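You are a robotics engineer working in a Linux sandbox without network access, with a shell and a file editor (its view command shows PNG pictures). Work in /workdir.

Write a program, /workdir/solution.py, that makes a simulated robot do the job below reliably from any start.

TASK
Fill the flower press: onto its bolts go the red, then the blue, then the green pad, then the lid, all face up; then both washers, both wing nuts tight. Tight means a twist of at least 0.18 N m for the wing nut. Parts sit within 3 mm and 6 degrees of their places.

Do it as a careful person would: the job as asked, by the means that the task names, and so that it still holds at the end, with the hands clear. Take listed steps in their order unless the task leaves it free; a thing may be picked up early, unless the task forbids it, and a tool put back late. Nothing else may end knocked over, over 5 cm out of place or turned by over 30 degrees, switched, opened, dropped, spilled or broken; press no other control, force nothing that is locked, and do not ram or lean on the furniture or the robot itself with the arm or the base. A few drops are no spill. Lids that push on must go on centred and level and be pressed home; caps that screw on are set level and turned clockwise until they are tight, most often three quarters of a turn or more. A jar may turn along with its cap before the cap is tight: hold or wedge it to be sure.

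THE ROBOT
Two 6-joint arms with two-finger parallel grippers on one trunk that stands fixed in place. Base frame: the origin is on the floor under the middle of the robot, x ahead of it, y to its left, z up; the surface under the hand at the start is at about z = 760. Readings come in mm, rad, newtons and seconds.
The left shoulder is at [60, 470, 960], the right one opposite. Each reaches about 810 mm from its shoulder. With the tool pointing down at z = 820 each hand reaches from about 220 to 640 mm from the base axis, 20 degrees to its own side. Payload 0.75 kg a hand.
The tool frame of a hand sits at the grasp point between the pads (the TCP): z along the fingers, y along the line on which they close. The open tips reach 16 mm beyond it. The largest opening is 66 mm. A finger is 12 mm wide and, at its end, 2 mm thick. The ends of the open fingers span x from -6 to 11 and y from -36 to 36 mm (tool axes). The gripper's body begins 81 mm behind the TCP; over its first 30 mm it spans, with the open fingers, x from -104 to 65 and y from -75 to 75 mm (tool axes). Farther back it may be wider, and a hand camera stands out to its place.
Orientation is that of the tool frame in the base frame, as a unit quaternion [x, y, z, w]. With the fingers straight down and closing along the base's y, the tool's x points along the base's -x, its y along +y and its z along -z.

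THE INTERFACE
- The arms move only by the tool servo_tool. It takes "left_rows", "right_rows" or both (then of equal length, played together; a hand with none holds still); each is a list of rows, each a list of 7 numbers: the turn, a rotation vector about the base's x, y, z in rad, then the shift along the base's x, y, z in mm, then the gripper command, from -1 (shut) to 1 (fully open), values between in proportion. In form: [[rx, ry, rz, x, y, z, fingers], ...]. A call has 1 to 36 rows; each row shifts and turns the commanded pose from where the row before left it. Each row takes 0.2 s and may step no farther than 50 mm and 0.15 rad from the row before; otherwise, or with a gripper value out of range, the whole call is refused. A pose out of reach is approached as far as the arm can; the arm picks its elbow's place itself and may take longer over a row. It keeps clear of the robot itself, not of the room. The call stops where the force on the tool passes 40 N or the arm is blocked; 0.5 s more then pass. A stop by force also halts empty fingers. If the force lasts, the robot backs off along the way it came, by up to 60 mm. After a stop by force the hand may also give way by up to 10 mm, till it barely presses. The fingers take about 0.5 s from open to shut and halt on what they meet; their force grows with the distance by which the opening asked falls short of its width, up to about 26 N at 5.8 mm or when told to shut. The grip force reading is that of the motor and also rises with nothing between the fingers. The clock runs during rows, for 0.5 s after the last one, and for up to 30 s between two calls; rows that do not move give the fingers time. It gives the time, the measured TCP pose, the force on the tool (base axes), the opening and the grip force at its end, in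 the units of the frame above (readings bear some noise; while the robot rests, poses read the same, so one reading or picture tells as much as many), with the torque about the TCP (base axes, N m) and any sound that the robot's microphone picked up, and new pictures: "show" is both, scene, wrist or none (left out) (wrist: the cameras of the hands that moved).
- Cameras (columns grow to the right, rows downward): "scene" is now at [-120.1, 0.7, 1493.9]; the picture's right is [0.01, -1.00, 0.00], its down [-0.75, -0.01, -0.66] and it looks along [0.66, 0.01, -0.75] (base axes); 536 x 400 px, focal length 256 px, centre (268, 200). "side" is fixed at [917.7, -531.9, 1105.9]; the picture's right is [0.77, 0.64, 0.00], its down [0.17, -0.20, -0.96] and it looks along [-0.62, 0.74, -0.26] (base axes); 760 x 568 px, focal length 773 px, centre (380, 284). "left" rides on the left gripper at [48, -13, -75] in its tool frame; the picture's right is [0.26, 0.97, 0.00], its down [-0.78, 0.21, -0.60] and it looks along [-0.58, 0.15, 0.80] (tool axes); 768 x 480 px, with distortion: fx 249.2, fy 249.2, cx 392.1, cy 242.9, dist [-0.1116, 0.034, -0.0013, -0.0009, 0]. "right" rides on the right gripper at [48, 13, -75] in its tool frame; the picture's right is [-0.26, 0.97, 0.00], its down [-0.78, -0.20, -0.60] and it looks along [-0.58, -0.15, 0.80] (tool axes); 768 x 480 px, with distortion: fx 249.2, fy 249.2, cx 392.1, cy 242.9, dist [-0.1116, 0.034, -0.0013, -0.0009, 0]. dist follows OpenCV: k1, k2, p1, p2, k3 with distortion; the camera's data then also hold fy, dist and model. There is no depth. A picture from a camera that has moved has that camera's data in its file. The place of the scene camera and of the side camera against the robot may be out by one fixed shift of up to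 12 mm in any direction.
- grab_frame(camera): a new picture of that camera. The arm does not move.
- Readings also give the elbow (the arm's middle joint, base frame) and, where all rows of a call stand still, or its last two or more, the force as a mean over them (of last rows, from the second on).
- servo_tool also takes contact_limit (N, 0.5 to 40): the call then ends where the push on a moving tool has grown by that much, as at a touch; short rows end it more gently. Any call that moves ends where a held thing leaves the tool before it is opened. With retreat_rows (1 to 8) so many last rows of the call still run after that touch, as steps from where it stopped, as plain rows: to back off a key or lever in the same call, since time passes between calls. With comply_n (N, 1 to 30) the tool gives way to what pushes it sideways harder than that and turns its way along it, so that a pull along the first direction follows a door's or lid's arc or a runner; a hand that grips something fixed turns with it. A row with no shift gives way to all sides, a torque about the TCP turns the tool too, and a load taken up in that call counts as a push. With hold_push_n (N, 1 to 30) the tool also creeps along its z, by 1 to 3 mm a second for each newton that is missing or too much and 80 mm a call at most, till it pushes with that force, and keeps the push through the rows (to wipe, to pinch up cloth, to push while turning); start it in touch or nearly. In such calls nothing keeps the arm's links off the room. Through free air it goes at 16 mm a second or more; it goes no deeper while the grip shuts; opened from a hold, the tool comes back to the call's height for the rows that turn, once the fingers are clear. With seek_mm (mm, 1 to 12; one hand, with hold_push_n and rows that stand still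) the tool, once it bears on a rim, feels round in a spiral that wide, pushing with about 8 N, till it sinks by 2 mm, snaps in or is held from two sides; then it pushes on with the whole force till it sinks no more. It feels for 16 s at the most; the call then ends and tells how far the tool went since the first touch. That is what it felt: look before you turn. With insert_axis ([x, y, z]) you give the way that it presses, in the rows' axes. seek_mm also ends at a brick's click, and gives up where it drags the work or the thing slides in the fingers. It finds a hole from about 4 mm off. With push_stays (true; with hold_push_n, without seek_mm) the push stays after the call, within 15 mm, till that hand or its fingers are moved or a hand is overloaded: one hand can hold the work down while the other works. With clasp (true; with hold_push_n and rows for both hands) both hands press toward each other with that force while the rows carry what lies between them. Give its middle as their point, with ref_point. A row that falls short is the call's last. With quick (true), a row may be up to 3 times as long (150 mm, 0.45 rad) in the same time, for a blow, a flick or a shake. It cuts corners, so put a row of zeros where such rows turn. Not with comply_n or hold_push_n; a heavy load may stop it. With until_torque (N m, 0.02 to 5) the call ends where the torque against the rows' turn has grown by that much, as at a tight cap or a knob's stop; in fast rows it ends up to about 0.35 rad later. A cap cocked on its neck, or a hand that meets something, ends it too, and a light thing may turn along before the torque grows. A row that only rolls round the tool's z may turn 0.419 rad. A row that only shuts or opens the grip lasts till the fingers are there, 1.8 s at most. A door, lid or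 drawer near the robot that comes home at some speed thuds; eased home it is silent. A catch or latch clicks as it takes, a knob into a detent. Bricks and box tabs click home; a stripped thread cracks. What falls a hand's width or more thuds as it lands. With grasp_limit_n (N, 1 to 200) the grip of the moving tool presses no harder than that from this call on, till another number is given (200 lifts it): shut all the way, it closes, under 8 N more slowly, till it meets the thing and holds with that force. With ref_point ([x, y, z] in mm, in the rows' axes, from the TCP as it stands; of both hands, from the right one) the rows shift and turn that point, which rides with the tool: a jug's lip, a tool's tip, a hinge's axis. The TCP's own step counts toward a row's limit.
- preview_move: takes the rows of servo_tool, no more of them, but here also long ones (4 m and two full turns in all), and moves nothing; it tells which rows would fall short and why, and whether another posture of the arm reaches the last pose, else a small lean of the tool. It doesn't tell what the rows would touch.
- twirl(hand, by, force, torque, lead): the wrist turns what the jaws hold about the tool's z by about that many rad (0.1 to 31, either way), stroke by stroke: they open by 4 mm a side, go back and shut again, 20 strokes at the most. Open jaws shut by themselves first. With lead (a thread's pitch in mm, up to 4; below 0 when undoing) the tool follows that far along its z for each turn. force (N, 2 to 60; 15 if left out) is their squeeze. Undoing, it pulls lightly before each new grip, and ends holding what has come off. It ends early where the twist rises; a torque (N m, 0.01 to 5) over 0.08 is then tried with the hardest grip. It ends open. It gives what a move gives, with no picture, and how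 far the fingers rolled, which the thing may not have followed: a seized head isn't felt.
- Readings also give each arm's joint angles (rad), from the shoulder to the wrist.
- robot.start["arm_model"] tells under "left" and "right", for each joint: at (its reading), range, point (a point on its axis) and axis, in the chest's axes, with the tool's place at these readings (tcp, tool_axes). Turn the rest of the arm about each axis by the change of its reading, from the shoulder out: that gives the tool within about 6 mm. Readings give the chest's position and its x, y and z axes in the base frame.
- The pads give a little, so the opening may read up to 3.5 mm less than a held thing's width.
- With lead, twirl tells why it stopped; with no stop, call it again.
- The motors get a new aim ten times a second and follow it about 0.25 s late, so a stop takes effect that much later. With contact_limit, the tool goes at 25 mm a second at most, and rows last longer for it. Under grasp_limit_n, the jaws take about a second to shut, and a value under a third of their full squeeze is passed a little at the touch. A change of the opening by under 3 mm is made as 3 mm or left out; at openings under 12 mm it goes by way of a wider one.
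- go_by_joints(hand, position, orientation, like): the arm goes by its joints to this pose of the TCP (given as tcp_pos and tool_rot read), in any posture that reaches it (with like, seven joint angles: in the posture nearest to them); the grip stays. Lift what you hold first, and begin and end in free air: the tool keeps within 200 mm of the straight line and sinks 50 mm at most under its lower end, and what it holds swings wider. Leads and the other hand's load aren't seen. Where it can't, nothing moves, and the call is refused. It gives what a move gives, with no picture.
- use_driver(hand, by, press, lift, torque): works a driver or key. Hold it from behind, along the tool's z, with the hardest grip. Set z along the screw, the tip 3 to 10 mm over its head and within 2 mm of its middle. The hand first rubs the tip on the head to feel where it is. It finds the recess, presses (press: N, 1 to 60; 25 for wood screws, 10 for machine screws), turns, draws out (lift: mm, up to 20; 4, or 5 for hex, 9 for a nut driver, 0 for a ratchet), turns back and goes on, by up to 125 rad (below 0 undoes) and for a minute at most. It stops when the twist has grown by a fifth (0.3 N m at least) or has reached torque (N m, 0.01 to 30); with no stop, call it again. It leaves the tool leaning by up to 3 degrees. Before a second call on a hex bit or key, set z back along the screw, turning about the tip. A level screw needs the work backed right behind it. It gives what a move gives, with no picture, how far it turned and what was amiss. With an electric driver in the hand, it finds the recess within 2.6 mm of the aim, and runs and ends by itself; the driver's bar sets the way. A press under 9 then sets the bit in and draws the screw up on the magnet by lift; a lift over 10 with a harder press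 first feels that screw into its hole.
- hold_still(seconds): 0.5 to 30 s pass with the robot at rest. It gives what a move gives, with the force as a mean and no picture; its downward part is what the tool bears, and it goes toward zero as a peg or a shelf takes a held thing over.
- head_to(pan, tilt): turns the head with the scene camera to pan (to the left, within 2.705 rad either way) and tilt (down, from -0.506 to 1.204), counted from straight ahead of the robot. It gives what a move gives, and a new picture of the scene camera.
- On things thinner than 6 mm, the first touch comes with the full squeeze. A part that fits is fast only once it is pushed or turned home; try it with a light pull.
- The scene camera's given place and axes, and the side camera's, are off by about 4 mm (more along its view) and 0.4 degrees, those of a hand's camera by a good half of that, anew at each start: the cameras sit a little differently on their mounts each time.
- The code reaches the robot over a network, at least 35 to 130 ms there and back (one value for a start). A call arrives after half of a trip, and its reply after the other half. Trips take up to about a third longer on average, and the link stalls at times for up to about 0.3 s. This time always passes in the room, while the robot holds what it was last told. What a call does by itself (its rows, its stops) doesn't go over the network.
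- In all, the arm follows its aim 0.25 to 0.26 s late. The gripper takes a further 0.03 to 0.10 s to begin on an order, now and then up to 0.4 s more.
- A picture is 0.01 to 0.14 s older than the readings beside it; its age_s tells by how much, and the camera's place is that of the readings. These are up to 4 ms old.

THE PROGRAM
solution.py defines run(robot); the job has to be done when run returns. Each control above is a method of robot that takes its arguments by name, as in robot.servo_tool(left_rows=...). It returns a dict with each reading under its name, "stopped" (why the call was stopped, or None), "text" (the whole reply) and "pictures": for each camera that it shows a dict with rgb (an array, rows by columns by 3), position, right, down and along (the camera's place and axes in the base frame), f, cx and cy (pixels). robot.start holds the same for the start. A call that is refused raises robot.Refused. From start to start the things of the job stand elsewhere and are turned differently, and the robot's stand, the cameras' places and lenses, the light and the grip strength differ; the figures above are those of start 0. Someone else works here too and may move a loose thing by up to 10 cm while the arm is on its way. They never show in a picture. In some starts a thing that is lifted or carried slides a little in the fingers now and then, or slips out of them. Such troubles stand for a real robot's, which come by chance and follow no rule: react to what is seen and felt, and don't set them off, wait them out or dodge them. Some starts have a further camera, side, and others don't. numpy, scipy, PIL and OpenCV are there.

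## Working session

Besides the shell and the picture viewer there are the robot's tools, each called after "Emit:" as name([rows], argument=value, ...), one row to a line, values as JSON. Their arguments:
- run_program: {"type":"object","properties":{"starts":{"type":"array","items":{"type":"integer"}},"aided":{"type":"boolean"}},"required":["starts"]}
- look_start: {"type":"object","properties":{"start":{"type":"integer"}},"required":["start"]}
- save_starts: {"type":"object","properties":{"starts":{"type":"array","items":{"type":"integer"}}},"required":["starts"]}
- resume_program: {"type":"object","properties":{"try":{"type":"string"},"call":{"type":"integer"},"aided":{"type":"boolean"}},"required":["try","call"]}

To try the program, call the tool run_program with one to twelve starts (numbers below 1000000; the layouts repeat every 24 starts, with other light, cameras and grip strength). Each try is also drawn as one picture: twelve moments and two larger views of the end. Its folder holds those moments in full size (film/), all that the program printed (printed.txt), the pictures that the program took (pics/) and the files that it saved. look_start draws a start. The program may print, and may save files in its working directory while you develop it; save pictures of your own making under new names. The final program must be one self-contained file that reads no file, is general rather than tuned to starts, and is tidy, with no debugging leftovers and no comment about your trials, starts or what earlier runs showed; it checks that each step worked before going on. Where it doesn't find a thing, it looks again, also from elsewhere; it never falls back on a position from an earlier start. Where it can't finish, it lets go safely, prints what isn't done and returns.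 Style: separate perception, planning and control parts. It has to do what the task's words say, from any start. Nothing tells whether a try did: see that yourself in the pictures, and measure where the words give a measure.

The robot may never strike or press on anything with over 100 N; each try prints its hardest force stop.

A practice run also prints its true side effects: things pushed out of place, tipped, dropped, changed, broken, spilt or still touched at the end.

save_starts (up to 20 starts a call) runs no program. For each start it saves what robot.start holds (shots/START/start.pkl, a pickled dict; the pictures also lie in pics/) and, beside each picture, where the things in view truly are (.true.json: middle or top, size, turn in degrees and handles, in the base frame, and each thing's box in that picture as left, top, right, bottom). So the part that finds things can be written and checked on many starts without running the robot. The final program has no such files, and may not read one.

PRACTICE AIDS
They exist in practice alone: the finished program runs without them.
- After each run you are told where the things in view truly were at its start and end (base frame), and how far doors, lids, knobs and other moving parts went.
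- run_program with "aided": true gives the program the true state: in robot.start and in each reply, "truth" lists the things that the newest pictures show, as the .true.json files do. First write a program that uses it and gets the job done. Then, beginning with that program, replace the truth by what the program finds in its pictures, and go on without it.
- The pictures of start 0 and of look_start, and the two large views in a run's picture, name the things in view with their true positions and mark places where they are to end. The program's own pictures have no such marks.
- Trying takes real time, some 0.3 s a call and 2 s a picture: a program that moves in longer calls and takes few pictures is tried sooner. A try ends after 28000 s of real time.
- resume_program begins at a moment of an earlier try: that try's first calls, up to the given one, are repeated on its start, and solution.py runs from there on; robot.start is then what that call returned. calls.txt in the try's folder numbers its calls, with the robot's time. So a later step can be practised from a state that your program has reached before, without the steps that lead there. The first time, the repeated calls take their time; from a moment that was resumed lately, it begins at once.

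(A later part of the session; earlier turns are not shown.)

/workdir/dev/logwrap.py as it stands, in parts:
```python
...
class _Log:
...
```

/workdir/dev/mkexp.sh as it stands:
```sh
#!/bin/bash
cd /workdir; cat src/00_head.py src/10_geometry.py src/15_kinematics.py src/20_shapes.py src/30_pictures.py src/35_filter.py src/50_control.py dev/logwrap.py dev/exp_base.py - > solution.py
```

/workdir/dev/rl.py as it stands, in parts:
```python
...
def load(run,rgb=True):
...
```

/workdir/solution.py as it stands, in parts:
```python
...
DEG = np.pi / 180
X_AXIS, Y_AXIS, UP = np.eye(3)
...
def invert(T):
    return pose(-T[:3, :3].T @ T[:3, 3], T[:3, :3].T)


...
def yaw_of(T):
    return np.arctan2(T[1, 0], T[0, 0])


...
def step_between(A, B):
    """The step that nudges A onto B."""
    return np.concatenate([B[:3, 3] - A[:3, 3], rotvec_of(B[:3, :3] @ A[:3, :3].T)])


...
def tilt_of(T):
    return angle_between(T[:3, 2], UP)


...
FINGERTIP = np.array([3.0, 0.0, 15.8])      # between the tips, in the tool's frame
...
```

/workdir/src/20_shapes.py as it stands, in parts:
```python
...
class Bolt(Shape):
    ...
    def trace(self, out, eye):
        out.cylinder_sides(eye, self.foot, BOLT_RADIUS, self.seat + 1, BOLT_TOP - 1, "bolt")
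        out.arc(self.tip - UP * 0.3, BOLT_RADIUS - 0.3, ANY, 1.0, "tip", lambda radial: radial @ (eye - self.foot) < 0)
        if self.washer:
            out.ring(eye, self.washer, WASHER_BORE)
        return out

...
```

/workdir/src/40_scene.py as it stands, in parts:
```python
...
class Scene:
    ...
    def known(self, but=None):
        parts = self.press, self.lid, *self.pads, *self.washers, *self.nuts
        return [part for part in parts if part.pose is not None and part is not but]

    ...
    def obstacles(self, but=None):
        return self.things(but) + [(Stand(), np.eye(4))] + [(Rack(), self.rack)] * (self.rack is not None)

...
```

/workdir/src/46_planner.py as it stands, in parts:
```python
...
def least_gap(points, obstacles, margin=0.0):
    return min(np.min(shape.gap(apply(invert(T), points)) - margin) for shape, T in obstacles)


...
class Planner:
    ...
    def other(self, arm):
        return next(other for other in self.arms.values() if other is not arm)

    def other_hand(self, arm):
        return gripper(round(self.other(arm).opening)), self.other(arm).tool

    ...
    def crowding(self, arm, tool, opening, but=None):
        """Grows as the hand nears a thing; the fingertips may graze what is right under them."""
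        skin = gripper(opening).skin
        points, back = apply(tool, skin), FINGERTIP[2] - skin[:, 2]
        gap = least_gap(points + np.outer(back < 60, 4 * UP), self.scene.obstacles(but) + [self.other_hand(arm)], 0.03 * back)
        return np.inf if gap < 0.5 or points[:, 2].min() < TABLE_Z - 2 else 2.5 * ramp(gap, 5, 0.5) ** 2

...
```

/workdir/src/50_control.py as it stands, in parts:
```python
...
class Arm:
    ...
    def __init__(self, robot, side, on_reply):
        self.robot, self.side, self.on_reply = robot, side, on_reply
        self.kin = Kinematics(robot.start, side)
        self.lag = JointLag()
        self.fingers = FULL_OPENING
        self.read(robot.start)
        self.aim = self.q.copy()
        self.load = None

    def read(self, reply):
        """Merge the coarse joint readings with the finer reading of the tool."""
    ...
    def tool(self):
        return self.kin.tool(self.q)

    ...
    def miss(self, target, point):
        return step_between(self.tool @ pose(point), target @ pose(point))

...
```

```bash
cd /workdir && cat src/60_looking.py src/65_handling.py src/70_job.py
```

```text
# ======================================================================================
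# Control 2: moving about and looking
# ======================================================================================

OUTWARD = {"left": 1, "right": -1}
PARK = {side: pose((250, 430 * sign, 1000), hand_axes(-10 * DEG * sign)) for side, sign in OUTWARD.items()}
SWEEP = {"left": [(330, 190), (330, 0), (470, 30), (470, 220), (620, 230), (620, 40)],
         "right": [(330, -30), (330, -230), (470, -260), (470, -80), (600, -120), (600, -280)]}


class Lookout:
    """Moves the hands through free air and finds things with their cameras."""

    def __init__(self, robot):
        self.robot = robot
        self.arms = {side: Arm(robot, side, self._read) for side in SIDES}
        self.cameras = {side: HandCamera(robot.start, side) for side in SIDES}
        self.scene = Scene({side: arm.kin for side, arm in self.arms.items()}, self.cameras)
        self.planner = Planner(self.scene, self.arms)
        self.holder = None          # the arm that holds the press

    def _read(self, reply):
        for arm in self.arms.values():
            arm.read(reply)

    def pause(self):
        self._read(self.robot.hold_still(seconds=0.5))

    def park(self, arm):
        if flat_distance(arm.tool[:3, 3], PARK[arm.side][:3, 3]) > 60:
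            arm.glide(*self.planner.route(arm, PARK[arm.side], OVERHEAD), speed=200)

    def travel(self, arm, tool, floor=0.0):
        if self.planner.other(arm) is not self.holder:
            self.park(self.planner.other(arm))
        arm.glide(*self.planner.route(arm, tool, floor), speed=120 if arm.load else 180)

    def go_straight(self, arm, tool, speed=60, learn=True):
        arm.glide(self.planner.line(arm, arm.tool, tool), speed=speed, learn=learn)

    def look(self, arm):
        self.pause()
        raw = self.robot.grab_frame(camera=arm.side)["pictures"][arm.side]["rgb"]
        in_the_way = [self.planner.other_hand(arm)]
        if arm.load:
            in_the_way.append((arm.load.part.shape, arm.tool @ arm.load.hold))
        view = View(raw, self.cameras[arm.side], arm.q, arm.opening, in_the_way)
        self.scene.estimator.begin(view)
        return view

    def views_from(self, arm, tools):
        for tool in tools:
            if tool is not None:
                self.travel(arm, tool, OVERHEAD)
                arm.open_to(FULL_OPENING)
                yield self.look(arm)

    # ---- The whole table

    def sweep(self, arm, variant):
        """Views of the arm's half of the table; each variant looks from other places."""
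        shift = 35 * circle(5)[variant % 5] * bool(variant)
        axes = hand_axes(-25 * DEG * OUTWARD[arm.side] * (variant % 4))
        return self.views_from(arm, (self.planner.viewpoint(arm, self.cameras[arm.side], shift + (*point, TABLE_Z), 240, axes)
                                     for point in SWEEP[arm.side]))

    def _twisted_views(self, arm):
        """Views of a pad and of the press with the wrist turned and bent every way, which tell its errors apart."""
        scene, sign = self.scene, OUTWARD[arm.side]
        pad = min(scene.pads, key=lambda part: flat_distance(part.middle, (scene.press.middle + arm.kin.shoulder) / 2))
        for part, azimuth, lean, roll in ((pad, -120, 0, 0), (pad, -120, 25, -90), (pad, 50, 25, 30), (pad, 50, 0, 0),
                                          (scene.press, -20, 30, 0)):
            axes = hand_axes(azimuth * sign * DEG, lean * DEG, roll * sign * DEG)
            yield from self.views_from(arm, [self.planner.viewpoint(arm, self.cameras[arm.side], part.middle, 195, axes)])

    def survey(self, variant):
        """Learn the errors of both arms and find the parts."""
        scene, views = self.scene, []
        scene.forget()
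        for side, arm in self.arms.items():
            arm.reset_aim()
            scene.estimator.absorb_fingers(side, self.robot.start["pictures"][side]["rgb"])
        left, right = self.arms.values()
        for arm in (left, right):
            views += map(scene.study, self.sweep(arm, variant))
        for part in (*scene.pads, scene.press):
            if part.pose is None:
                raise Setback("the %s is not in sight" % part.name)
        for arm in (right, left):
            views += map(scene.study, self._twisted_views(arm))
        if not scene.restudy(views):
            raise Setback("the views don't agree")
        scene.map_table(views)
        for part in (scene.lid, *scene.washers, *scene.nuts):
            self._examine_spots(views, part, 2)
        scene.map_table([])

    # ---- One part

    def inspect(self, part, point):
        """Three close views of a place."""
        for arm in sorted(self.arms.values(), key=lambda arm: flat_distance(point, arm.kin.shoulder)
                          + 0.3 * flat_distance(point, arm.tool[:3, 3])):
            tools = self.planner.close_viewpoints(arm, self.cameras[arm.side], part, point)[:3]
            if tools and arm is not self.holder:
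                return list(self.views_from(arm, sorted(tools, key=lambda T: arm.kin.solve(T)[5] * np.sign(-arm.q[5]))))
        return []

    def _examine_spots(self, views, part, count):
        """Search the views; unless that is conclusive, look closely at the likeliest spots."""
        for spot in self.scene.search(views, part)[:count]:
            if self.scene.identify(self.inspect(part, spot), part, spot):
                break
        return part.sure

    def locate(self, part):
        """Make sure of the part's place: where it was, then near there, then all over the table."""
        if part.sure:
            return
        point = part.trail if part.pose is None else part.middle
        if point is not None:
            views = self.inspect(part, point)
            if self.scene.identify(views, part, point) or self._examine_spots(views, part, 1):
                return
        for variant in (1, 2):
            views = [view for arm in self.arms.values() if arm is not self.holder for view in self.sweep(arm, variant)]
            if self._examine_spots(views, part, 3):
                return
        raise Setback("the %s is not in sight" % part.name)


# ======================================================================================
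# Control 3: handling
# ======================================================================================

NUT_SINKS, PITCH = 2.7, 1.0         # how far a nut drops over its bolt before the thread begins
TIGHT_READING = 0.33                # N m at the wrist: the 0.18 asked for, the joint's friction and a margin


class HoleSearch:
    """Where a bolt may be from where it was seen, given the places at which a part has failed to drop over it."""

    def __init__(self, catch):
        steps = np.arange(-25, 26) * catch / 5
        self.catch, self.offsets = catch, np.dstack(np.meshgrid(steps, steps, [0.0]))
        distance = np.linalg.norm(self.offsets, axis=2) / catch
        self.belief = np.exp(-0.5 * distance ** 2) + 0.03 * np.exp(-0.1 * distance ** 2)

    def best(self):
        return self.offsets.reshape(-1, 3)[ndimage.gaussian_filter(self.belief, 3).argmax()]

    def rule_out(self, offset):
        self.belief *= 1 - 0.85 * np.exp(-(flat_distance(self.offsets, offset) / self.catch) ** 4)


class Hands(Lookout):
    """Picks things up, sets them down, puts them over the bolts and turns the nuts."""

    def pick(self, move, part, grips_for):
        arm, grip = move.arm, grips_for(part)[move.grip]
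        self.travel(arm, shifted(grip.tool, UP * 55))
        arm.open_to(max(grip.opening, 44))
        part.sure = False
        for height in (55, 20, 35):
            self.go_straight(arm, shifted(grip.tool, UP * height), 90)
            seen = self.scene.track(self.look(arm), part)
            grip = grips_for(part)[move.grip]
            if seen and height < 55:
                break
        else:
            raise Setback("the %s is no longer where it was" % part.name)
        arm.open_to(grip.opening)
        self._lower_around(arm, grip)
        if not arm.shut_on(grip.widths):
            raise Setback("the fingers missed the %s" % part.name)
        hold = invert(arm.tool) @ part.pose
        across = apply(hold, part.shape.hull)[:, 1]
        arm.load = Load(part, shifted(hold, -Y_AXIS * (across.min() + across.max()) / 2), grip, part.pose)
        part.lose(part.middle)

    def _lower_around(self, arm, grip):
        for height, lift in ((12, 2.5), (0, 0.7)):
            self.go_straight(arm, shifted(grip.tool, UP * height), 40, learn=bool(height))
            arm.settle(shifted(grip.tool, UP * height), FINGERTIP, 0.7 + height / 12, lift, tries=4)
        if grip.bear:
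            arm.bear_down(grip.bear)

    @staticmethod
    def check_load(arm):
        if not arm.holds(arm.load.grip.widths):
            raise Setback("the %s has slipped" % arm.load.part.name)

    def let_go(self, arm):
        """Open and rise. The part is expected where it was held."""
        part, hold, grip, _ = arm.load
        self.scene.estimator.put(part, arm.tool @ hold, spread(1.5, 1.5, 0.02, 0.03))
        arm.load = None
        arm.open_to(grip.opening)
        self.go_straight(arm, shifted(arm.tool, UP * 45), learn=False)

    def put_down(self, arm, goal):
        tool = goal @ invert(arm.load.hold)
        self.travel(arm, shifted(tool, UP * 10))
        self.check_load(arm)
        self.go_straight(arm, shifted(tool, UP * 1.5), 25)
        arm.settle(shifted(tool, UP * 1.5), FINGERTIP, 3, 1.2, 0.05, tries=3)
        arm.bear_down(1.5)
        self.let_go(arm)

    def _put_back(self, arm):
        part, hold, grip, origin = arm.load
        now, before = (apply(T, part.shape.hull)[:, 2].min() for T in (grip.tool @ hold, origin))
        self.put_down(arm, shifted(grip.tool @ hold, UP * max(before - now, 0)))

    def _free(self, arm):
        if arm.load and arm.opening < 1:
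            arm.load.part.lose(np.append(arm.tool[:2, 3], TABLE_Z))
            arm.load = None
        if arm.load and arm.load.origin is not None:
            with contextlib.suppress(Setback):
                self._put_back(arm)
        if arm.load:
            self.let_go(arm)
        elif apply(arm.tool, FINGERTIP)[2] < OVERHEAD:
            arm.open_to(min(max(arm.fingers, arm.opening + 14), FULL_OPENING))
            self.go_straight(arm, shifted(arm.tool, UP * 50), learn=False)

    def free_hands(self):
        """Put back what is carried, let go of all else and rise clear."""
        for arm in self.arms.values():
            with contextlib.suppress(Setback):
                if arm is not self.holder:
                    self._free(arm)
        with contextlib.suppress(Setback):
            self.release_press()

    # ---- Over the bolts

    def _see_load(self, arm, view):
        """Measure the load's pose in the hand; returns whether it has slid."""
        self.check_load(arm)
        hold, slid = self.scene.held_pose(view, arm.load.part.shape, arm.load.hold)
        if hold is not None:
            arm.load = arm.load._replace(hold=hold)
        return slid

    def _tool_for(self, arm, place, shift):
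        """The tool's pose that has the load at `place` in the frame of the press, then shifted."""
        return shifted(self.scene.press.pose @ place @ invert(arm.load.hold), shift)

    def _see_bolts(self, arm, place, bolts):
        scene, press = self.scene, self.scene.press
        points = apply(press.pose, [point + rim for bolt in bolts for point in (bolt.tip, bolt.foot + UP * bolt.seat)
                                    for rim in 6 * circle(4)])
        scene.estimator.loosen(press, spread(0.5, 0.05, 0.001, 0.004))
        peeks = self.planner.peeks(arm, self.cameras[arm.side], self._tool_for(arm, place, UP * 11), points)
        self.travel(arm, peeks[0])
        seen = False
        for tool in peeks:
            self.go_straight(arm, tool, 90)
            view = self.look(arm)
            self._see_load(arm, view)
            seen = scene.track(view, press)
            seen |= any([scene.track_bolt(view, bolt) for bolt in bolts])
        if not seen:
            press.sure = False
            raise Setback("the press is no longer where it was")

    def _touch_down(self, arm, tool, catch, depth):
        """Bring the load just over its place and bear down. Returns where it landed and how far it sank."""
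        point = arm.load.hold[:3, 3]
        self.go_straight(arm, shifted(tool, UP * 6), learn=False)
        arc = arm.shoulder_arc(point)[0]
        spin = 0.03 if arm.load.part.shape.small else 0.005
        arm.settle(shifted(tool, arc * 3.5), point, catch, 1.4, spin, tries=4)
        height = -arm.miss(tool, point)[2]
        arm.settle(shifted(tool, arc * height), point, 0.4 * catch, 1.0, spin)
        landing = -arm.miss(tool, point)[:3]
        arm.bear_down(landing[2] + depth)
        return landing - arc * landing[2], arm.miss(tool, point)[2]

    def put_over(self, arm, place, bolts, catch, depth):
        """Get the load's holes over the bolts. At `place` its underside is level with their tips; it drops
        over them from up to `catch` off, and then by at least `depth`."""
        search = HoleSearch(catch)
        for attempt in range(12):
            if attempt % 4 == 0:
                self._see_bolts(arm, place, bolts)
            offset = search.best()
            landing, sunk = self._touch_down(arm, self._tool_for(arm, place, offset), catch, depth + 2.5)
            self.check_load(arm)
            if sunk > 0.6 * depth:
                return
            search.rule_out(offset + landing)
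            self.go_straight(arm, shifted(arm.tool, UP * 7), 30, learn=False)
        raise Setback("the %s won't go over the bolt" % arm.load.part.name)

    def lower_load(self, arm, z):
        """Straight down along the bolts until the load's underside is at the height z."""
        for _ in range(3):
            excess = (arm.tool @ arm.load.hold)[2, 3] - z
            if excess < 1.5:
                return
            self.go_straight(arm, shifted(arm.tool, -UP * excess), 25, learn=False)
            self.check_load(arm)
        raise Setback("the %s sticks on the bolts" % arm.load.part.name)

    # ---- The press

    def hold_press(self, move, grips_for):
        """Grip the base, slide it to the move's goal and hold it down there."""
        arm, press = move.arm, self.scene.press
        self.pick(move, press, grips_for)
        hold, arm.load, self.holder = arm.load.hold, None, arm
        self._note_press(arm.tool @ hold)
        tool = move.goal @ invert(press.pose) @ arm.tool
        if flat_distance(tool[:3, 3], arm.tool[:3, 3]) > 3:
            self.go_straight(arm, tool, 50, learn=False)
            arm.settle(tool, FINGERTIP, 3, 3, 0.03, tries=2)
        self.go_straight(arm, shifted(arm.tool, -UP * 8), 20, learn=False)
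        self._note_press(arm.tool @ hold)

    def _note_press(self, T):
        self.scene.estimator.put(self.scene.press, level_pose(*T[:2, 3], TABLE_Z, yaw_of(T)), spread(1.2, 0.2, 0.005, 0.012))

    def release_press(self):
        arm, self.holder = self.holder, None
        if arm:
            arm.follow([arm.q], learn=False)
            arm.open_to(FULL_OPENING)
            self.go_straight(arm, shifted(arm.tool, UP * 60), learn=False)
            self._note_press(self.scene.press.pose)
            self.scene.press.sure = self.scene.track(self.look(arm), self.scene.press)

    # ---- Turning a nut

    def _turn(self, arm, tool, hub, end, step, push):
        """Turn the gripped nut clockwise until the last joint is at `end` or the nut is tight. Returns whether it is."""
        angle, firm = end - arm.wrist, 0
        path = self.planner.stroke(arm, shifted(tool, -UP * push), hub, angle)
        for piece in np.array_split(path, min(int(abs(angle) / step) + 1, len(path))):
            arm.follow(list(piece), learn=False, rest=False)
            self.check_load(arm)
            firm = firm + 1 if arm.torque[2] > TIGHT_READING - 0.04 else 0
            if arm.torque[2] > TIGHT_READING and (firm > 1 or arm.twist > TIGHT_READING):
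                return True
        return False

    def _release_nut(self, arm, z):
        """Relax the wrist, open, and note where the nut is on its bolt."""
        arm.follow([arm.q], learn=False, rest=False)
        nut, T = arm.load.part, arm.tool @ arm.load.hold
        arm.load = None
        self.scene.estimator.put(nut, level_pose(*T[:2, 3], z, yaw_of(T)), spread(1.0, 0.3, 0.01, 0.08))
        arm.open_to(Nut.size + 14)

    def start_nut(self, arm):
        """Turn the nut that has just dropped over its bolt as far as the wrist goes, so that the thread takes."""
        angle, arm.load = arm.wrist + WRIST_TURN, arm.load._replace(origin=None)
        self._turn(arm, arm.tool, (arm.tool @ arm.load.hold)[:3, 3], -WRIST_TURN, 7.0, 3.0)
        self._release_nut(arm, TABLE_Z + BOLT_TOP - NUT_SINKS - PITCH * angle / (2 * np.pi))

    def turn_nut(self, arm, nut, seat):
        """One stroke: turn the open hand back, grip the hub and turn on. Returns whether the nut is tight."""
        def approach():
            hub, end = nut.pose[:3, 3], STROKE_END[arm.side]
            middle = self.planner.azimuth_at(arm, hub, end + 110 * DEG)
            return hub_tool(hub, middle + wrap(yaw_of(nut.pose) - middle, np.pi))

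        back = arm.kin.sense * self.planner.joints(arm, approach())[5] - arm.wrist
        arm.follow(self.planner.stroke(arm, approach(), nut.pose[:3, 3], -back)[-2::-1] + [self.planner.joints(arm, approach())])
        self.scene.track(self.look(arm), nut)
        tool, hub = approach(), nut.pose[:3, 3]
        arm.settle(tool, FINGERTIP, 0.7, 1.0, 0.06, tries=4)
        grip = Grip(tool, Nut.size + 14, held_widths(Nut.width), 0)
        if not arm.shut_on(grip.widths):
            raise Setback("the fingers missed the nut's hub")
        arm.load = Load(nut, invert(tool) @ nut.pose, grip, None)
        before, near_seat = arm.wrist, hub[2] < seat + 1.3
        tight = self._turn(arm, tool, hub, STROKE_END[arm.side], 0.45 if near_seat else 7.0, 1.0)
        self._release_nut(arm, max(seat, hub[2] - PITCH * (before - arm.wrist) / (2 * np.pi)))
        return tight


# ======================================================================================
# The job
# ======================================================================================

class Job:
    """Each step first looks how things stand, so it can be taken up again after a setback."""

    def __init__(self, robot):
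        self.hands = Hands(robot)
        self.scene, self.planner, self.arms = self.hands.scene, self.hands.planner, self.hands.arms
        self.press, self.bolts = self.scene.press, self.scene.press.shape.bolts
        self.home, self.surveys = None, itertools.count()

    def steps(self):
        scene = self.scene
        yield "find the parts", self.survey
        for slab in (*scene.pads, scene.lid):
            yield "put the %s on" % slab.name, functools.partial(self.stack, slab)
        yield "find both washers", functools.partial(self.share_out, scene.washers)
        for side in SIDES:
            yield "put the %s washer on" % side, functools.partial(self.fit_washer, side)
        yield "find both wing nuts", functools.partial(self.share_out, scene.nuts)
        for side in SIDES:
            yield "stand the %s wing nut up" % side, functools.partial(self.stand_nut, side)
        for side in reversed(SIDES):
            yield "tighten the %s wing nut" % side, functools.partial(self.fasten, side)
        yield "slide the press back to its place", self.slide_home

    def survey(self):
        self.hands.survey(next(self.surveys))

    def share_out(self, parts):
        """Sort two like parts by side."""
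        for part in parts:
            if part.pose is None:
                self.hands.locate(part)
        parts.sort(key=lambda part: -part.middle[1])

    def _carry(self, part, move, grips_for):
        self.hands.pick(move, part, grips_for)
        self.hands.put_down(move.arm, move.goal)

    # ---- Pads, lid and washers

    def _sits_at(self, part, seat):
        """Does the part lie level at this point of the press?"""
        T = invert(self.press.pose) @ part.pose
        in_line = part.shape.small or abs(wrap(yaw_of(T), np.pi)) < 3 * DEG
        return np.linalg.norm(T[:3, 3] - seat) < 3 and tilt_of(T) < 5 * DEG and in_line

    def _fit(self, part, move, grips_for, bolts, catch):
        hands, arm = self.hands, move.arm
        seat = invert(self.press.pose) @ move.goal
        hands.pick(move, part, grips_for)
        hands.put_over(arm, shifted(seat, UP * (BOLT_TOP - seat[2, 3])), bolts, catch, 5.0)
        hands.lower_load(arm, TABLE_Z + seat[2, 3])
        hands.let_go(arm)
        part.sure = self.scene.track(hands.look(arm), part)

    def _fill(self, part, seat, turns, grips_for, bolts, catch, relay):
        """Get the part to its seat on the press; `relay` plans a move that brings it nearer first."""
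        for attempt in range(5):
            self.hands.locate(part)
            if self._sits_at(part, seat):
                part.lose(None)
                return
            self.hands.locate(self.press)
            move = tilt_of(part.pose) < 35 * DEG and self.planner.choose(
                self.arms.values(), part, grips_for(part), turned_goals(self.press.pose @ pose(seat), turns),
                HOPELESS if attempt else 5.0)
            if move:
                self._fit(part, move, grips_for, bolts, catch)
            else:
                with contextlib.suppress(*([] if attempt else [NoPlan])):
                    self._carry(part, *relay())
        raise Setback("the %s doesn't sit in its place" % part.name)

    def stack(self, slab):
        self._fill(slab, UP * self.press.shape.height, 2, slab_grips, self.bolts.values(), 1.6,
                   lambda: self.planner.relay_slab(slab))
        self.press.shape.add_slab(slab.shape)

    def fit_washer(self, side):
        washer, bolt = self.scene.washers[SIDES.index(side)], self.bolts[side]
        user = min(self.arms.values(), key=lambda arm: flat_distance(apply(self.press.pose, bolt.foot), arm.kin.shoulder))
        self._fill(washer, bolt.foot + UP * bolt.seat, 24, upright_grips, [bolt], 0.55,
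                   lambda: self.planner.relay(washer, user))
        bolt.add_washer()

    # ---- Wing nuts

    def _hub_move(self, arm, nut):
        return self.planner.choose([arm], nut, hub_grips(nut), [Goal(nut.pose, 0)])

    def stand_nut(self, side):
        """Upright, where its hand can take it from straight above, and out of the press's way."""
        arm, nut = self.arms[side], self.scene.nuts[SIDES.index(side)]
        for _ in range(6):
            self.hands.locate(nut)
            if tilt_of(nut.pose) < 10 * DEG and self.planner.lane_gap(nut.middle) > 26 and self._hub_move(arm, nut):
                return
            self._carry(nut, *self.planner.relay(nut, arm))
        raise Setback("the wing nut won't stand")

    def _hold_press_for(self, worker, bolt):
        """The other hand slides the press into the worker's reach and holds it there."""
        planner, holder = self.planner, self.planner.other(worker)
        grips_for = functools.partial(press_grips, bolt=bolt)
        move = planner.choose([holder], self.press, grips_for(self.press), planner.press_goals(worker, bolt, self.home))
        if not move:
            raise Setback("the press is out of the %s hand's reach" % holder.side)
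        self.hands.hold_press(move, grips_for)

    def _start_nut(self, arm, nut, bolt):
        move = self._hub_move(arm, nut)
        if not move:
            raise Setback("the hand can't get at the wing nut")
        self.hands.pick(move, nut, hub_grips)
        tip = apply(self.press.pose, bolt.tip)
        tool = hub_tool(tip, self.planner.azimuth_at(arm, tip, WRIST_TURN - 20 * DEG))
        place = invert(self.press.pose) @ level_pose(*tip, yaw_of(tool @ arm.load.hold))
        self.hands.put_over(arm, place, [bolt], 0.55, NUT_SINKS)
        self.hands.start_nut(arm)

    def fasten(self, side):
        hands, arm, bolt, nut = self.hands, self.arms[side], self.bolts[side], self.scene.nuts[SIDES.index(side)]
        hands.locate(self.press)
        hands.locate(nut)
        if self.home is None:
            self.home = self.press.pose
        on_press = invert(self.press.pose) @ nut.pose
        if flat_distance(on_press[:3, 3], bolt.foot) < 4 and tilt_of(on_press) < 15 * DEG:
            self._hold_press_for(arm, bolt)
            hands.return_to_nut(arm, nut, self.press.pose @ on_press)
        else:
            self.stand_nut(side)
            self._hold_press_for(arm, bolt)
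            self._start_nut(arm, nut, bolt)
        if not any(hands.turn_nut(arm, nut, TABLE_Z + bolt.seat) for _ in range(22)):
            raise Setback("the wing nut doesn't get tight")
        nut.lose(None)
        bolt.add_nut()
        hands.free_hands()

    def slide_home(self):
        for _ in range(3):
            self.hands.locate(self.press)
            step = step_between(self.press.pose, self.home)
            if np.linalg.norm(step[:2]) < 12 and abs(step[5]) < 8 * DEG:
                return
            goals = [Goal(nudged(self.press.pose, step * share), 15 * (1 - share)) for share in (1, 0.9, 0.75, 0.5)]
            move = self.planner.choose(self.arms.values(), self.press, press_grips(self.press),
                                       [goal for goal in goals if self.planner.can_slide(goal.pose)])
            if not move:
                break
            self.hands.hold_press(move, press_grips)
            self.hands.release_press()
        if flat_distance(self.press.pose[:3, 3], self.home[:3, 3]) > 35:
            raise Setback("the press can't be slid back")


def persist(robot, hands, name, step):
    """Try a step a few times, with the hands freed after each setback."""
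    for _ in range(5):
        try:
            step()
            return True
        except (Setback, robot.Refused, np.linalg.LinAlgError) as setback:
            print("Setback in '%s': %s" % (name, setback))
            hands.free_hands()
    return False


def run(robot):
    job = Job(robot)
    steps = list(job.steps())
    while steps and persist(robot, job.hands, *steps[0]):
        steps.pop(0)
    for arm in job.arms.values():
        with contextlib.suppress(Setback):
            job.hands.park(arm)
    print("Not done: " + "; ".join(name for name, _ in steps) if steps else "The press is filled and both wing nuts are tight.")
```

```bash
cd /workdir && cat dev/dry.py dev/logwrap.py dev/core.py dev/rl.py dev/sh.py
```

```text
exec(open('/workdir/dev/core.py').read())
import json,traceback
class Rob:
    Refused=KeyboardInterrupt
    def __init__(s,d): s.start=d
ST=pickle.load(open('/workdir/shots/0/start.pkl','rb'))
if 'arm_model' not in ST: ST=Replay('011_start1/').L[0][2]
def send(s,aims,fingers=None):
    s.q=s.aim=np.array(aims[-1]); CNT[0]+=1; CNT[1]+=len(aims)
    if fingers is not None: s.opening=s.fingers=float(np.ravel(fingers)[-1])
def shut(s,w): s.opening=w[0]+3; s.fingers=0; return True
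Arm.send=send; Arm.shut_on=shut; Arm.command_for=lambda s,q,d=0:q; JointLag.learn=lambda *a:None
def look(s,arm): CNT[2]+=1
Lookout.look=look; Scene.track=lambda *a:True; Scene.track_bolt=lambda *a:True; Scene.held_pose=lambda *a:(None,False)
def locate(s,part):
    if part.sure: return
    assert s.inspect(part,part.middle)
    if tilt_of(part.pose)<35*DEG and part.shape.small and part.pose[2,3]<775: part.pose=level_pose(*part.pose[:2,3],760,yaw_of(part.pose))
    part.sure=True
Lookout.locate=locate
_tn=Hands.turn_nut
def tn(s,arm,nut,seat): _tn(s,arm,nut,seat); return nut.pose[2,3]<seat+5
Hands.turn_nut=tn
_p=Hands.pick
def pick(s,move,part,gf):
    g=gf(part)[move.grip]; T=move.goal@invert(part.pose)@g.tool; ln=lambda T:round(-np.arcsin(T[2,0])/DEG)
    OUT.append('%s:%s %.1f l%d/%d'%(move.arm.side[0].upper(),part.name[:2]+getattr(gf,'__name__','p')[0],move.cost,ln(g.tool),ln(T))+(' t%d>%d,%d'%(tilt_of(move.goal)/DEG+.5,*move.goal[:2,3]) if part.name in('wing nut','press') and gf is not hub_grips else ''))
    _p(s,move,part,gf)
Hands.pick=pick
import os
if os.environ.get('DBG'):
    _r=Planner.relay
    def relay(s,part,user):
        try: return _r(s,part,user)
        except NoPlan:
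            if not OUT or 'DBG' not in OUT[-1]:
                m='DBG 9 at %s yaw %d'%(part.middle.round(),yaw_of(part.pose)/DEG)
                for a in s.arms.values():
                    for gf in (span_grips,axis_grips) if tilt_of(part.pose)>.6 else (upright_grips,):
                        gs=[g for g in gf(part) if s.strain(a,g.tool)<99]; m+='\n   %s %s reach %d free %s'%(a.side,gf.__name__,len(gs),[round(-np.arcsin(g.tool[2,0])/DEG) for g in gs if s.crowding(a,g.tool,g.opening,part)<99][:12])
                    m+=str([(p[:2].tolist(),round(float(c),1)) for p,c in s.free_spots(part,a,user)])
                OUT.append(m)
            raise
    Planner.relay=relay
JIT=float(sys.argv[1])
for n in map(int,sys.argv[2:]):
    CNT=[0,0,0]; OUT=[]; seen=[]; rng=np.random.default_rng(n)
    for f in glob.glob(f'/workdir/shots/{n%24}/pics/*.true.json'):
        for x in json.load(open(f))['things']:
            x.pop('box',None)
            if x not in seen and 'size' in x: seen.append(x)
    def survey(job):
        sc=job.scene; b=[t for t in seen if t['name']=='drying board'][0]; sc.rack=level_pose(*b['centre'][:2],760,(b['yaw']%180)*DEG)
        sc.table=(AREA[...,0]>b['centre'][0]-90)&(AREA[...,1]<b['centre'][1]+232)
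        seen.append({'name':'thick washer','centre':[450,-70,763],'yaw':0,'tilt':0})
        for p in (*sc.pads,sc.press,sc.lid,*sc.washers,*sc.nuts):
            t=[t for t in seen if TN.get(t['name'])==p.name][0]; seen.remove(t); c=np.array(t['centre'],float)
            if JIT and p.shape.small:
                for _ in range(99):
                    d=c+circle(50)[rng.integers(50)]*rng.uniform(0,JIT); i=area_cells(d[None])
                    if sc.distance_to_things()[i]>22 and d[1]<b['centre'][1]+215 and d[0]<660 and d[0]>b['centre'][0]-60: c=d; break
            if p.name=='wing nut': T=shifted(p.shape.resting(t['yaw']*DEG+np.pi*FLIP,t['tilt']*DEG),[*c[:2],760])
            else: T=level_pose(*c[:2],760 if p.shape.small or p is sc.press else c[2]-p.shape.height//2,(t['yaw']%180)*DEG)
            sc.estimator.put(p,T,spread(1,1,.01,.01)); p.sure=True
        sc.rack_places=[p.pose for p in sc.pads]
    Job.survey=survey; FLIP=n//24%2
    t0=time.time()
    import io,contextlib
    o=io.StringIO()
    with contextlib.redirect_stdout(o): run(Rob(ST))
    msg=sorted(set(l for l in o.getvalue().split('\n') if 'Setback' in l))
    print(n,'%.0fs'%(time.time()-t0),CNT,' | '.join(x for x in OUT if float(x.split()[1])>1.2 or 't' in x[6:]) if not JIT or msg else len(OUT),*msg,flush=True)

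import pickle as _pk, cv2 as _cv
_AM={'left': {'at': [0.89274, 0.22689, 0.0, 1.3254, -0.0007, 1.59977, 0.89134], 'range': [[-3.05433, 3.05433], [-1.81514, 1.22173], [0.0, 0.0], [0.03491, 3.10669], [-3.05433, 3.05433], [-1.8326, 2.19911], [-3.05433, 3.05433]], 'point': [[60.0, 470.0, -48.0], [60.0, 470.0, 0.0], [60.0, 470.0, 0.0], [138.8, 372.2, 278.9], [264.2, 216.5, 282.6], [326.9, 138.7, 284.4], [326.3, 139.6, 179.7]], 'axis': [[0.0, 0.0, -1.0], [0.7788, 0.6273, 0.0], [0.0, 0.0, 0.0], [0.7788, 0.6273, 0.0], [-0.6272, 0.7786, -0.0184], [0.7787, 0.6273, 0.0007], [0.0061, -0.0087, 0.9999]], 'slides': [False, False, False, False, False, False, False], 'tcp': [325.8, 140.4, 84.7], 'tool_axes': [[-1.0, 0.0005, 0.0053], [0.0006, 1.0, 0.0087], [-0.0053, 0.0087, -0.9999]]}, 'right': {'at': [0.8971, 0.24819, 0.0, 1.32942, -0.00087, 1.57551, 0.89588], 'range': [[-3.05433, 3.05433], [-1.81514, 1.22173], [0.0, 0.0], [0.03491, 3.10669], [-3.05433, 3.05433], [-1.8326, 2.19911], [-3.05433, 3.05433]], 'point': [[60.0, -470.0, -48.1], [60.0, -470.0, 0.0], [60.0, -470.0, 0.0], [142.0, -367.3, 276.2], [266.7, -211.0, 274.8], [329.1, -132.8, 274.1], [328.4, -133.8, 169.4]], 'axis': [[0.0, 0.0, 1.0], [-0.7815, 0.6239, 0.0], [0.0, 0.0, 0.0], [-0.7815, 0.6239, 0.0], [0.6238, 0.7815, -0.0068], [-0.7815, 0.6239, -0.0008], [-0.0066, -0.0095, -0.9999]], 'slides': [False, False, False, False, False, False, False], 'tcp': [327.9, -134.8, 74.4], 'tool_axes': [[-1.0, -0.0004, 0.0058], [-0.0004, 1.0, -0.0095], [-0.0058, -0.0095, -0.9999]]}}
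class _Log:
    def __init__(s, robot):
        if 'arm_model' not in robot.start: print('no arm model'); robot.start['arm_model']=_AM
        s._r=robot; s.Refused=robot.Refused; s.start=robot.start; s._f=open('log.pkl','wb'); s.n=0; s.truth=robot.start.get('truth')
        s._put('start',{},robot.start)
    def _put(s,name,kw,r):
        d=dict(r); d.pop('text',None)
        if 'truth' in r: s.truth=r['truth']
        d['pictures']={c:{**{k:v for k,v in p.items() if k!='rgb'},'png':_cv.imencode('.png',p['rgb'],[_cv.IMWRITE_PNG_COMPRESSION,1])[1]} for c,p in r.get('pictures',{}).items()}
        _pk.dump((name,kw,d),s._f); s._f.flush(); s.n+=1
    def __getattr__(s,name):
        f=getattr(s._r,name)
        def g(**kw):
            r=f(**kw); s._put(name,kw,r); return r
        return g
import sys,time,glob,pickle; sys.path.insert(0,'/workdir/dev')
from rl import *
for _f in sorted(glob.glob('/workdir/src/*.py')): exec(compile(open(_f).read(),_f,'exec'))
np.set_printoptions(precision=2,suppress=True,linewidth=200)
cv2.setNumThreads(1)
class Fake:
    def __init__(s,d): s.start=d
class Replay:
    def __init__(s,run):
        s.L=load(run,False); s.moving=run.startswith('011'); st=s.L[0][2]
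        for p in st['pictures'].values(): dec(p)
        s.arms={h:Arm(Fake(st),h,None) for h in SIDES}; s.cams={h:HandCamera(st,h) for h in SIDES}
        s.est=Estimator({h:a.kin for h,a in s.arms.items()},s.cams)
        s.idx=[i for i,(n,k,d) in enumerate(s.L) if i and set(d['pictures'])&set(SIDES)]
    def fix(s,a,i,k):
        if i==k or not s.moving: return
        p=s.L[i][2]['pictures'][a.side]; C=pose(p['position'],Rotation.from_matrix(np.array([p['right'],p['down'],p['along']]).T).as_matrix())
        mv=step_between(a.kin.read_tool(a.q)@HandCamera(s.L[0][2],a.side).mount,C); w=1/np.array([.15]*3+[.001]*3)
        J=a.kin.jacobian(a.q,C[:3,3])*w[:,None]; a.q=a.q+.75*np.linalg.solve(J.T@J+np.eye(6)/.0015**2,J.T@(mv*w))
    def view(s,i):
        h=[h for h in SIDES if h in s.L[i][2]['pictures']][0]; k=i
        while h+'_tcp_pos' not in s.L[k][2]: k-=1
        a=s.arms[h]; a.read(s.L[k][2]); s.fix(a,i,k); v=View(dec(s.L[i][2]['pictures'][h])['rgb'],s.cams[h],a.q,a.opening); v.i=i; v.truth=s.L[i][2].get('truth'); s.est.begin(v); return v
def draw(v,items,at=None,w=None,out=320,text=None):
    if at is None: k=1;o=np.zeros(2);im=v.rgb.clip(0,255).astype(np.uint8)
    else:
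        u=v.pixels(np.array([at]))[0]; n=int(max(249*w/np.linalg.norm(at-v.eye),20)); k=out/n; o=u-(n-1)/2
        im=cv2.resize(cv2.getRectSubPix(v.rgb.clip(0,255).astype(np.uint8),(n,n),tuple(np.clip(u,-100,900).tolist())),(out,out),interpolation=cv2.INTER_CUBIC)
    for sh,T,col in items:
        for u in v.expected_edges(sh,T).pixel: cv2.circle(im,tuple((((u-o+.5)*k-.5)*16).round().astype(int).tolist()),10,col,-1,cv2.LINE_AA,4)
    if text: cv2.putText(im,text,(3,16),0,.5,(255,0,0),1,cv2.LINE_AA)
    return im
def calibrated(run):
    R=Replay(run); c,cov,R.poses=pickle.load(open('/workdir/dev/cal.pkl','rb'))[run]
    for h in SIDES: R.arms[h].kin.offsets,R.arms[h].kin.stand,R.cams[h].mount=c[h]
    R.est.cov=cov.copy(); return R
RUNS=['005_start0/']+[f'011_start{s}/' for s in (1,2,3,5,8,12,13,15,16,18,20,22)]
TN={'poppy pad':'red pad','cornflower pad':'blue pad','blotter pad':'green pad','flower press lid':'lid','flower press base':'press','thick washer':'washer','wing nut':'wing nut'}
def toest(sc,views):
    tr=[t for v in views for t in v.truth if t['name'] in TN]
    A=np.array([p.middle[:2] for p in (*sc.pads,sc.press)])@[1,1j]; B=np.array([[t for t in tr if TN[t['name']]==p.name][0]['centre'][:2] for p in (*sc.pads,sc.press)])@[1,1j]
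    r=np.vdot(A-A.mean(),B-B.mean()); r/=abs(r); o=B.mean()-r*A.mean(); return invert(level_pose(o.real,o.imag,0,np.angle(r))),tr
import pickle,cv2,numpy as np,glob
def load(run,rgb=True):
    p=glob.glob(f'/workdir/runs/{run}{"" if run.endswith("/") else "*/"}log.pkl')[0]
    out=[]
    with open(p,'rb') as f:
        while True:
            try: out.append(pickle.load(f))
            except Exception: break
    if rgb:
        for n,kw,d in out:
            for p in d['pictures'].values(): dec(p)
    return out
def dec(p):
    if 'rgb' not in p: p['rgb']=cv2.imdecode(p['png'],1)
    return p
def save(name,rgb): cv2.imwrite('/workdir/viz/'+name,np.ascontiguousarray(rgb[...,::-1]))
def tile(ims,n):
    h=max(i.shape[0] for i in ims);w=max(i.shape[1] for i in ims)
    o=np.zeros((h*((len(ims)+n-1)//n),w*n,3),np.uint8)
    for k,i in enumerate(ims): o[k//n*h:k//n*h+i.shape[0],k%n*w:k%n*w+i.shape[1]]=i
    return o
import sys; sys.path.insert(0,'/workdir/dev')
from rl import *
L=load(sys.argv[1],False); ims=[]
for a in sys.argv[2:]:
    i,*c=a.split(','); im=dec(list(L[int(i)][2]['pictures'].values())[-1])['rgb']
    if c:
        x,y,w=map(int,c); h=w*480//768; im=cv2.resize(cv2.getRectSubPix(im,(w,h),(x+.5,y+.5)),(768,480),interpolation=cv2.INTER_CUBIC)
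    im=im[:480].copy(); cv2.putText(im,i,(5,25),0,0.9,(255,255,0),2); ims.append(im)
save('a.png',tile(ims,2))
```

```bash
cd /workdir && python3 - <<'E'
import re
def sub(f,a,b,n=1):
    s=open(f).read(); assert s.count(a)>=1,(f,a); open(f,'w').write(s.replace(a,b) if n==0 else s.replace(a,b,n))
sub('src/50_control.py',"        self.load = None\n","        self.load, self.holds_press = None, False\n")
sub('src/46_planner.py',"""        gap = least_gap(points + np.outer(back < 60, 4 * UP), self.scene.obstacles(but) + [self.other_hand(arm)], 0.03 * back)
""","""        obstacles = self.scene.obstacles(but) + [self.other_hand(arm)] * self.other(arm).holds_press
        gap = least_gap(points + np.outer(back < 60, 4 * UP), obstacles, 0.03 * back)
""")
f='src/60_looking.py'
sub(f,"        self.holder = None          # the arm that holds the press\n","")
sub(f,"if self.planner.other(arm) is not self.holder:","if not self.planner.other(arm).holds_press:")
sub(f,"if tools and arm is not self.holder:","if tools and not arm.holds_press:")
sub(f,"if arm is not self.holder for view","if not arm.holds_press for view")
f='src/65_handling.py'
sub(f,"                if arm is not self.holder:\n","                if not arm.holds_press:\n")
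sub(f,"hold, arm.load, self.holder = arm.load.hold, None, arm","hold, arm.load, arm.holds_press = arm.load.hold, None, True")
sub(f,"""        arm, self.holder = self.holder, None
        if arm:
""","""        for arm in (arm for arm in self.arms.values() if arm.holds_press):
            arm.holds_press = False
""")
E
grep -n "holder" src/*.py
cat > dev/ed.py <<'E'
def sub(f,a,b):
    import glob
    f=glob.glob('/workdir/src/%s*'%f)[0] if '/' not in f else f
    s=open(f).read(); assert s.count(a)==1,(f,s.count(a),a); open(f,'w').write(s.replace(a,b))
def redef(f,name,new):
    "replace a whole def or class"
    import glob,ast
    f=glob.glob('/workdir/src/%s*'%f)[0]; s=open(f).read(); L=s.split('\n')
    cls,_,fn=name.rpartition('.'); t=ast.parse(s)
    if cls: t=[n for n in t.body if getattr(n,'name',0)==cls][0]
    ns=[n for n in ast.walk(t) if isinstance(n,(ast.FunctionDef,ast.ClassDef)) and n.name==fn]; assert len(ns)==1,(name,len(ns)); n=ns[0]
    a=min([n.lineno]+[d.lineno for d in n.decorator_list])-1
    if new.strip(): L[a:n.end_lineno]=new.strip('\n').split('\n')
    else: L[a:n.end_lineno+1]=[]
    open(f,'w').write('\n'.join(L))
E
cat > dev/trace.py <<'E'

import time as _time
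np.set_printoptions(precision=2,suppress=True,linewidth=200)
_G={'log':None,'t':0,'d':0}
def _ps(T):
    return 'None' if T is None else '(%.1f %.1f %.1f y%.1f t%.1f)'%(*T[:3,3],yaw_of(T)/DEG,tilt_of(T)/DEG)
def _say(*a): print('%4d %5.0f %s'%(_G['log'].n-1,_G['t'],' '*_G['d'])+' '.join(str(x) for x in a),flush=True)
def _tr(cls,name,before=None,after=None):
    f=getattr(cls,name)
    def g(s,*a,**k):
        if before: _say(name,before(s,*a,**k)); _G['d']+=1
        try: r=f(s,*a,**k)
        finally: _G['d']-=bool(before)
        if after:
            m=after(s,r,*a,**k)
            if m: _say(name,'->',m)
        return r
    setattr(cls,name,g)
_ln=lambda T:round(-np.arcsin(T[2,0])/DEG)
def _rd(s,r,reply): _G['t']=reply.get('clock',0)
_tr(Lookout,'_read',None,_rd)
_tr(Lookout,'survey',lambda s,v:v,lambda s,r,v:'\n'+'\n'.join('      %s %s %s'%(p.name,_ps(p.pose),p.sure) for p in s.scene.known())+'\n'+'\n'.join('      %s %s'%(a.kin.offsets/DEG,a.kin.stand) for a in s.arms.values()))
_tr(Lookout,'inspect',lambda s,p,pt:'%s %s'%(p.name,pt))
_tr(Scene,'_accept',None,lambda s,r,p,m,e:'%s %s %.2f %s'%(p.name,r,m.support,_ps(m.pose)))
_tr(Scene,'_follow',None,lambda s,r,v,p,sh,pl:s.rack is not None and '%s %s %s'%(p.name,type(sh).__name__,r and '%.2f n%.0f d%s'%(r.support,r.amount,step_between(p.pose,r.pose)*[1,1,1,57,57,57])))
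_tr(Estimator,'absorb',None,lambda s,r,p,*a:not r and p.name+' REJECTED')
_tr(Scene,'held_pose',None,lambda s,r,v,sh,e:'None' if r[0] is None else '%s %s'%(step_between(e,r[0])*[1,1,1,57,57,57],r[1]))
_tr(Hands,'pick',lambda s,m,p,gf:'%s %s %s %s c%.1f lean %d/%d goal %s'%(m.arm.side,p.name,_ps(p.pose),getattr(gf,'__name__','press'),m.cost,_ln(gf(p)[m.grip].tool),_ln(m.goal@invert(p.pose)@gf(p)[m.grip].tool),_ps(m.goal)))
_tr(Hands,'_lower_around',None,lambda s,r,a,g:'miss %s'%(a.miss(g.tool,FINGERTIP)*[1,1,1,57,57,57]))
_tr(Arm,'shut_on',None,lambda s,r,w:'%s %.1f'%(r,s.opening))
_tr(Hands,'_touch_down',None,lambda s,r,a,t,*k:'landing %s sunk %.1f miss %s F%s'%(r[0][:2],r[1],a.miss(t,a.load.hold[:3,3])*[1,1,1,57,57,57],a.force))
_tr(Hands,'let_go',lambda s,a:_ps(a.tool@a.load.hold))
_tr(Hands,'_turn',None,lambda s,r,a,t,hub,*k:'%s wrist %.0f tq %.2f twist %.2f open %.1f z %.1f hub %.1f'%(r,a.wrist/DEG,a.torque[2],a.twist,a.opening,(a.tool@a.load.hold)[2,3],hub[2]))
_tr(Hands,'hold_press',None,lambda s,r,*a:_ps(s.scene.press.pose))
_persist=persist
def persist(robot,hands,name,step):
    _say('==',name,'cpu %.0f'%_time.process_time()); return _persist(robot,hands,name,step)
_run=run
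def run(robot):
    _G['log']=robot if hasattr(robot,'replaying') else _Log(robot)
    _run(_G['log']); _say('end cpu %.0f'%_time.process_time())
E
cat > dev/build.sh <<'E'
#!/bin/bash
cd /workdir; cat src/*.py > solution.py
if [ "$1" != clean ]; then cat dev/logwrap.py dev/trace.py $1 >> solution.py; fi
python3 -m pyflakes solution.py 2>/dev/null; python3 -c "import solution" && wc solution.py; rm -rf __pycache__
E
chmod +x dev/build.sh; dev/build.sh; export OMP_NUM_THREADS=1 OPENBLAS_NUM_THREADS=1; python3 dev/dry.py 0 0 9 11 13 15
```

```text
src/70_job.py:109:        planner, holder = self.planner, self.planner.other(worker)
src/70_job.py:111:        move = planner.choose([holder], self.press, grips_for(self.press), planner.press_goals(worker, bolt, self.home))
src/70_job.py:113:            raise Setback("the press is out of the %s hand's reach" % holder.side)
  2464  14050 121763 solution.py
0 7s [219, 2178, 64] L:wis 8.8 l25/25 t90>542,238 | L:wis 4.0 l-15/48 t27>544,234 | R:wis 1.7 l-25/46 t19>446,-212 | L:prp 2.1 l-30/-30 t0>487,-42 | R:prp 2.0 l-30/-30 t0>487,38 | R:prp 1.2 l38/38 t0>499,78
9 7s [219, 2225, 64] L:wis 9.4 l-5/-5 t90>497,222 | L:wis 2.4 l-30/50 t10>466,244 | R:wis 1.1 l-35/45 t10>415,-160 | L:prp 1.3 l-20/-20 t0>432,11 | R:prp 1.9 l-20/-20 t0>432,11 | L:prp 1.0 l38/38 t0>456,81
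11 7s [221, 2190, 64] R:wau 1.8 l-28/-28 | L:wis 8.6 l15/15 t90>554,270 | L:wis 4.4 l-10/53 t27>532,276 | L:wis 6.8 l35/-36 t19>352,-135 | L:prp 2.6 l-30/-30 t0>491,-54 | R:prp 2.3 l-30/-30 t0>491,46 | L:prp 0.8 l38/38 t0>491,126
13 10s [59, 672, 20]  Setback in 'put the left washer on': no hand can get at the washer
15 8s [178, 1998, 53] R:lis 3.2 l40/40 | L:wia 9.7 l30/30 t90>539,235 | L:wis 5.2 l-10/53 t27>547,240 | R:wis 1.2 l-35/45 t10>430,-199 | L:prp 2.0 l-30/-30 t0>483,-38 Setback in 'tighten the left wing nut': the press is out of the right hand's reach
```

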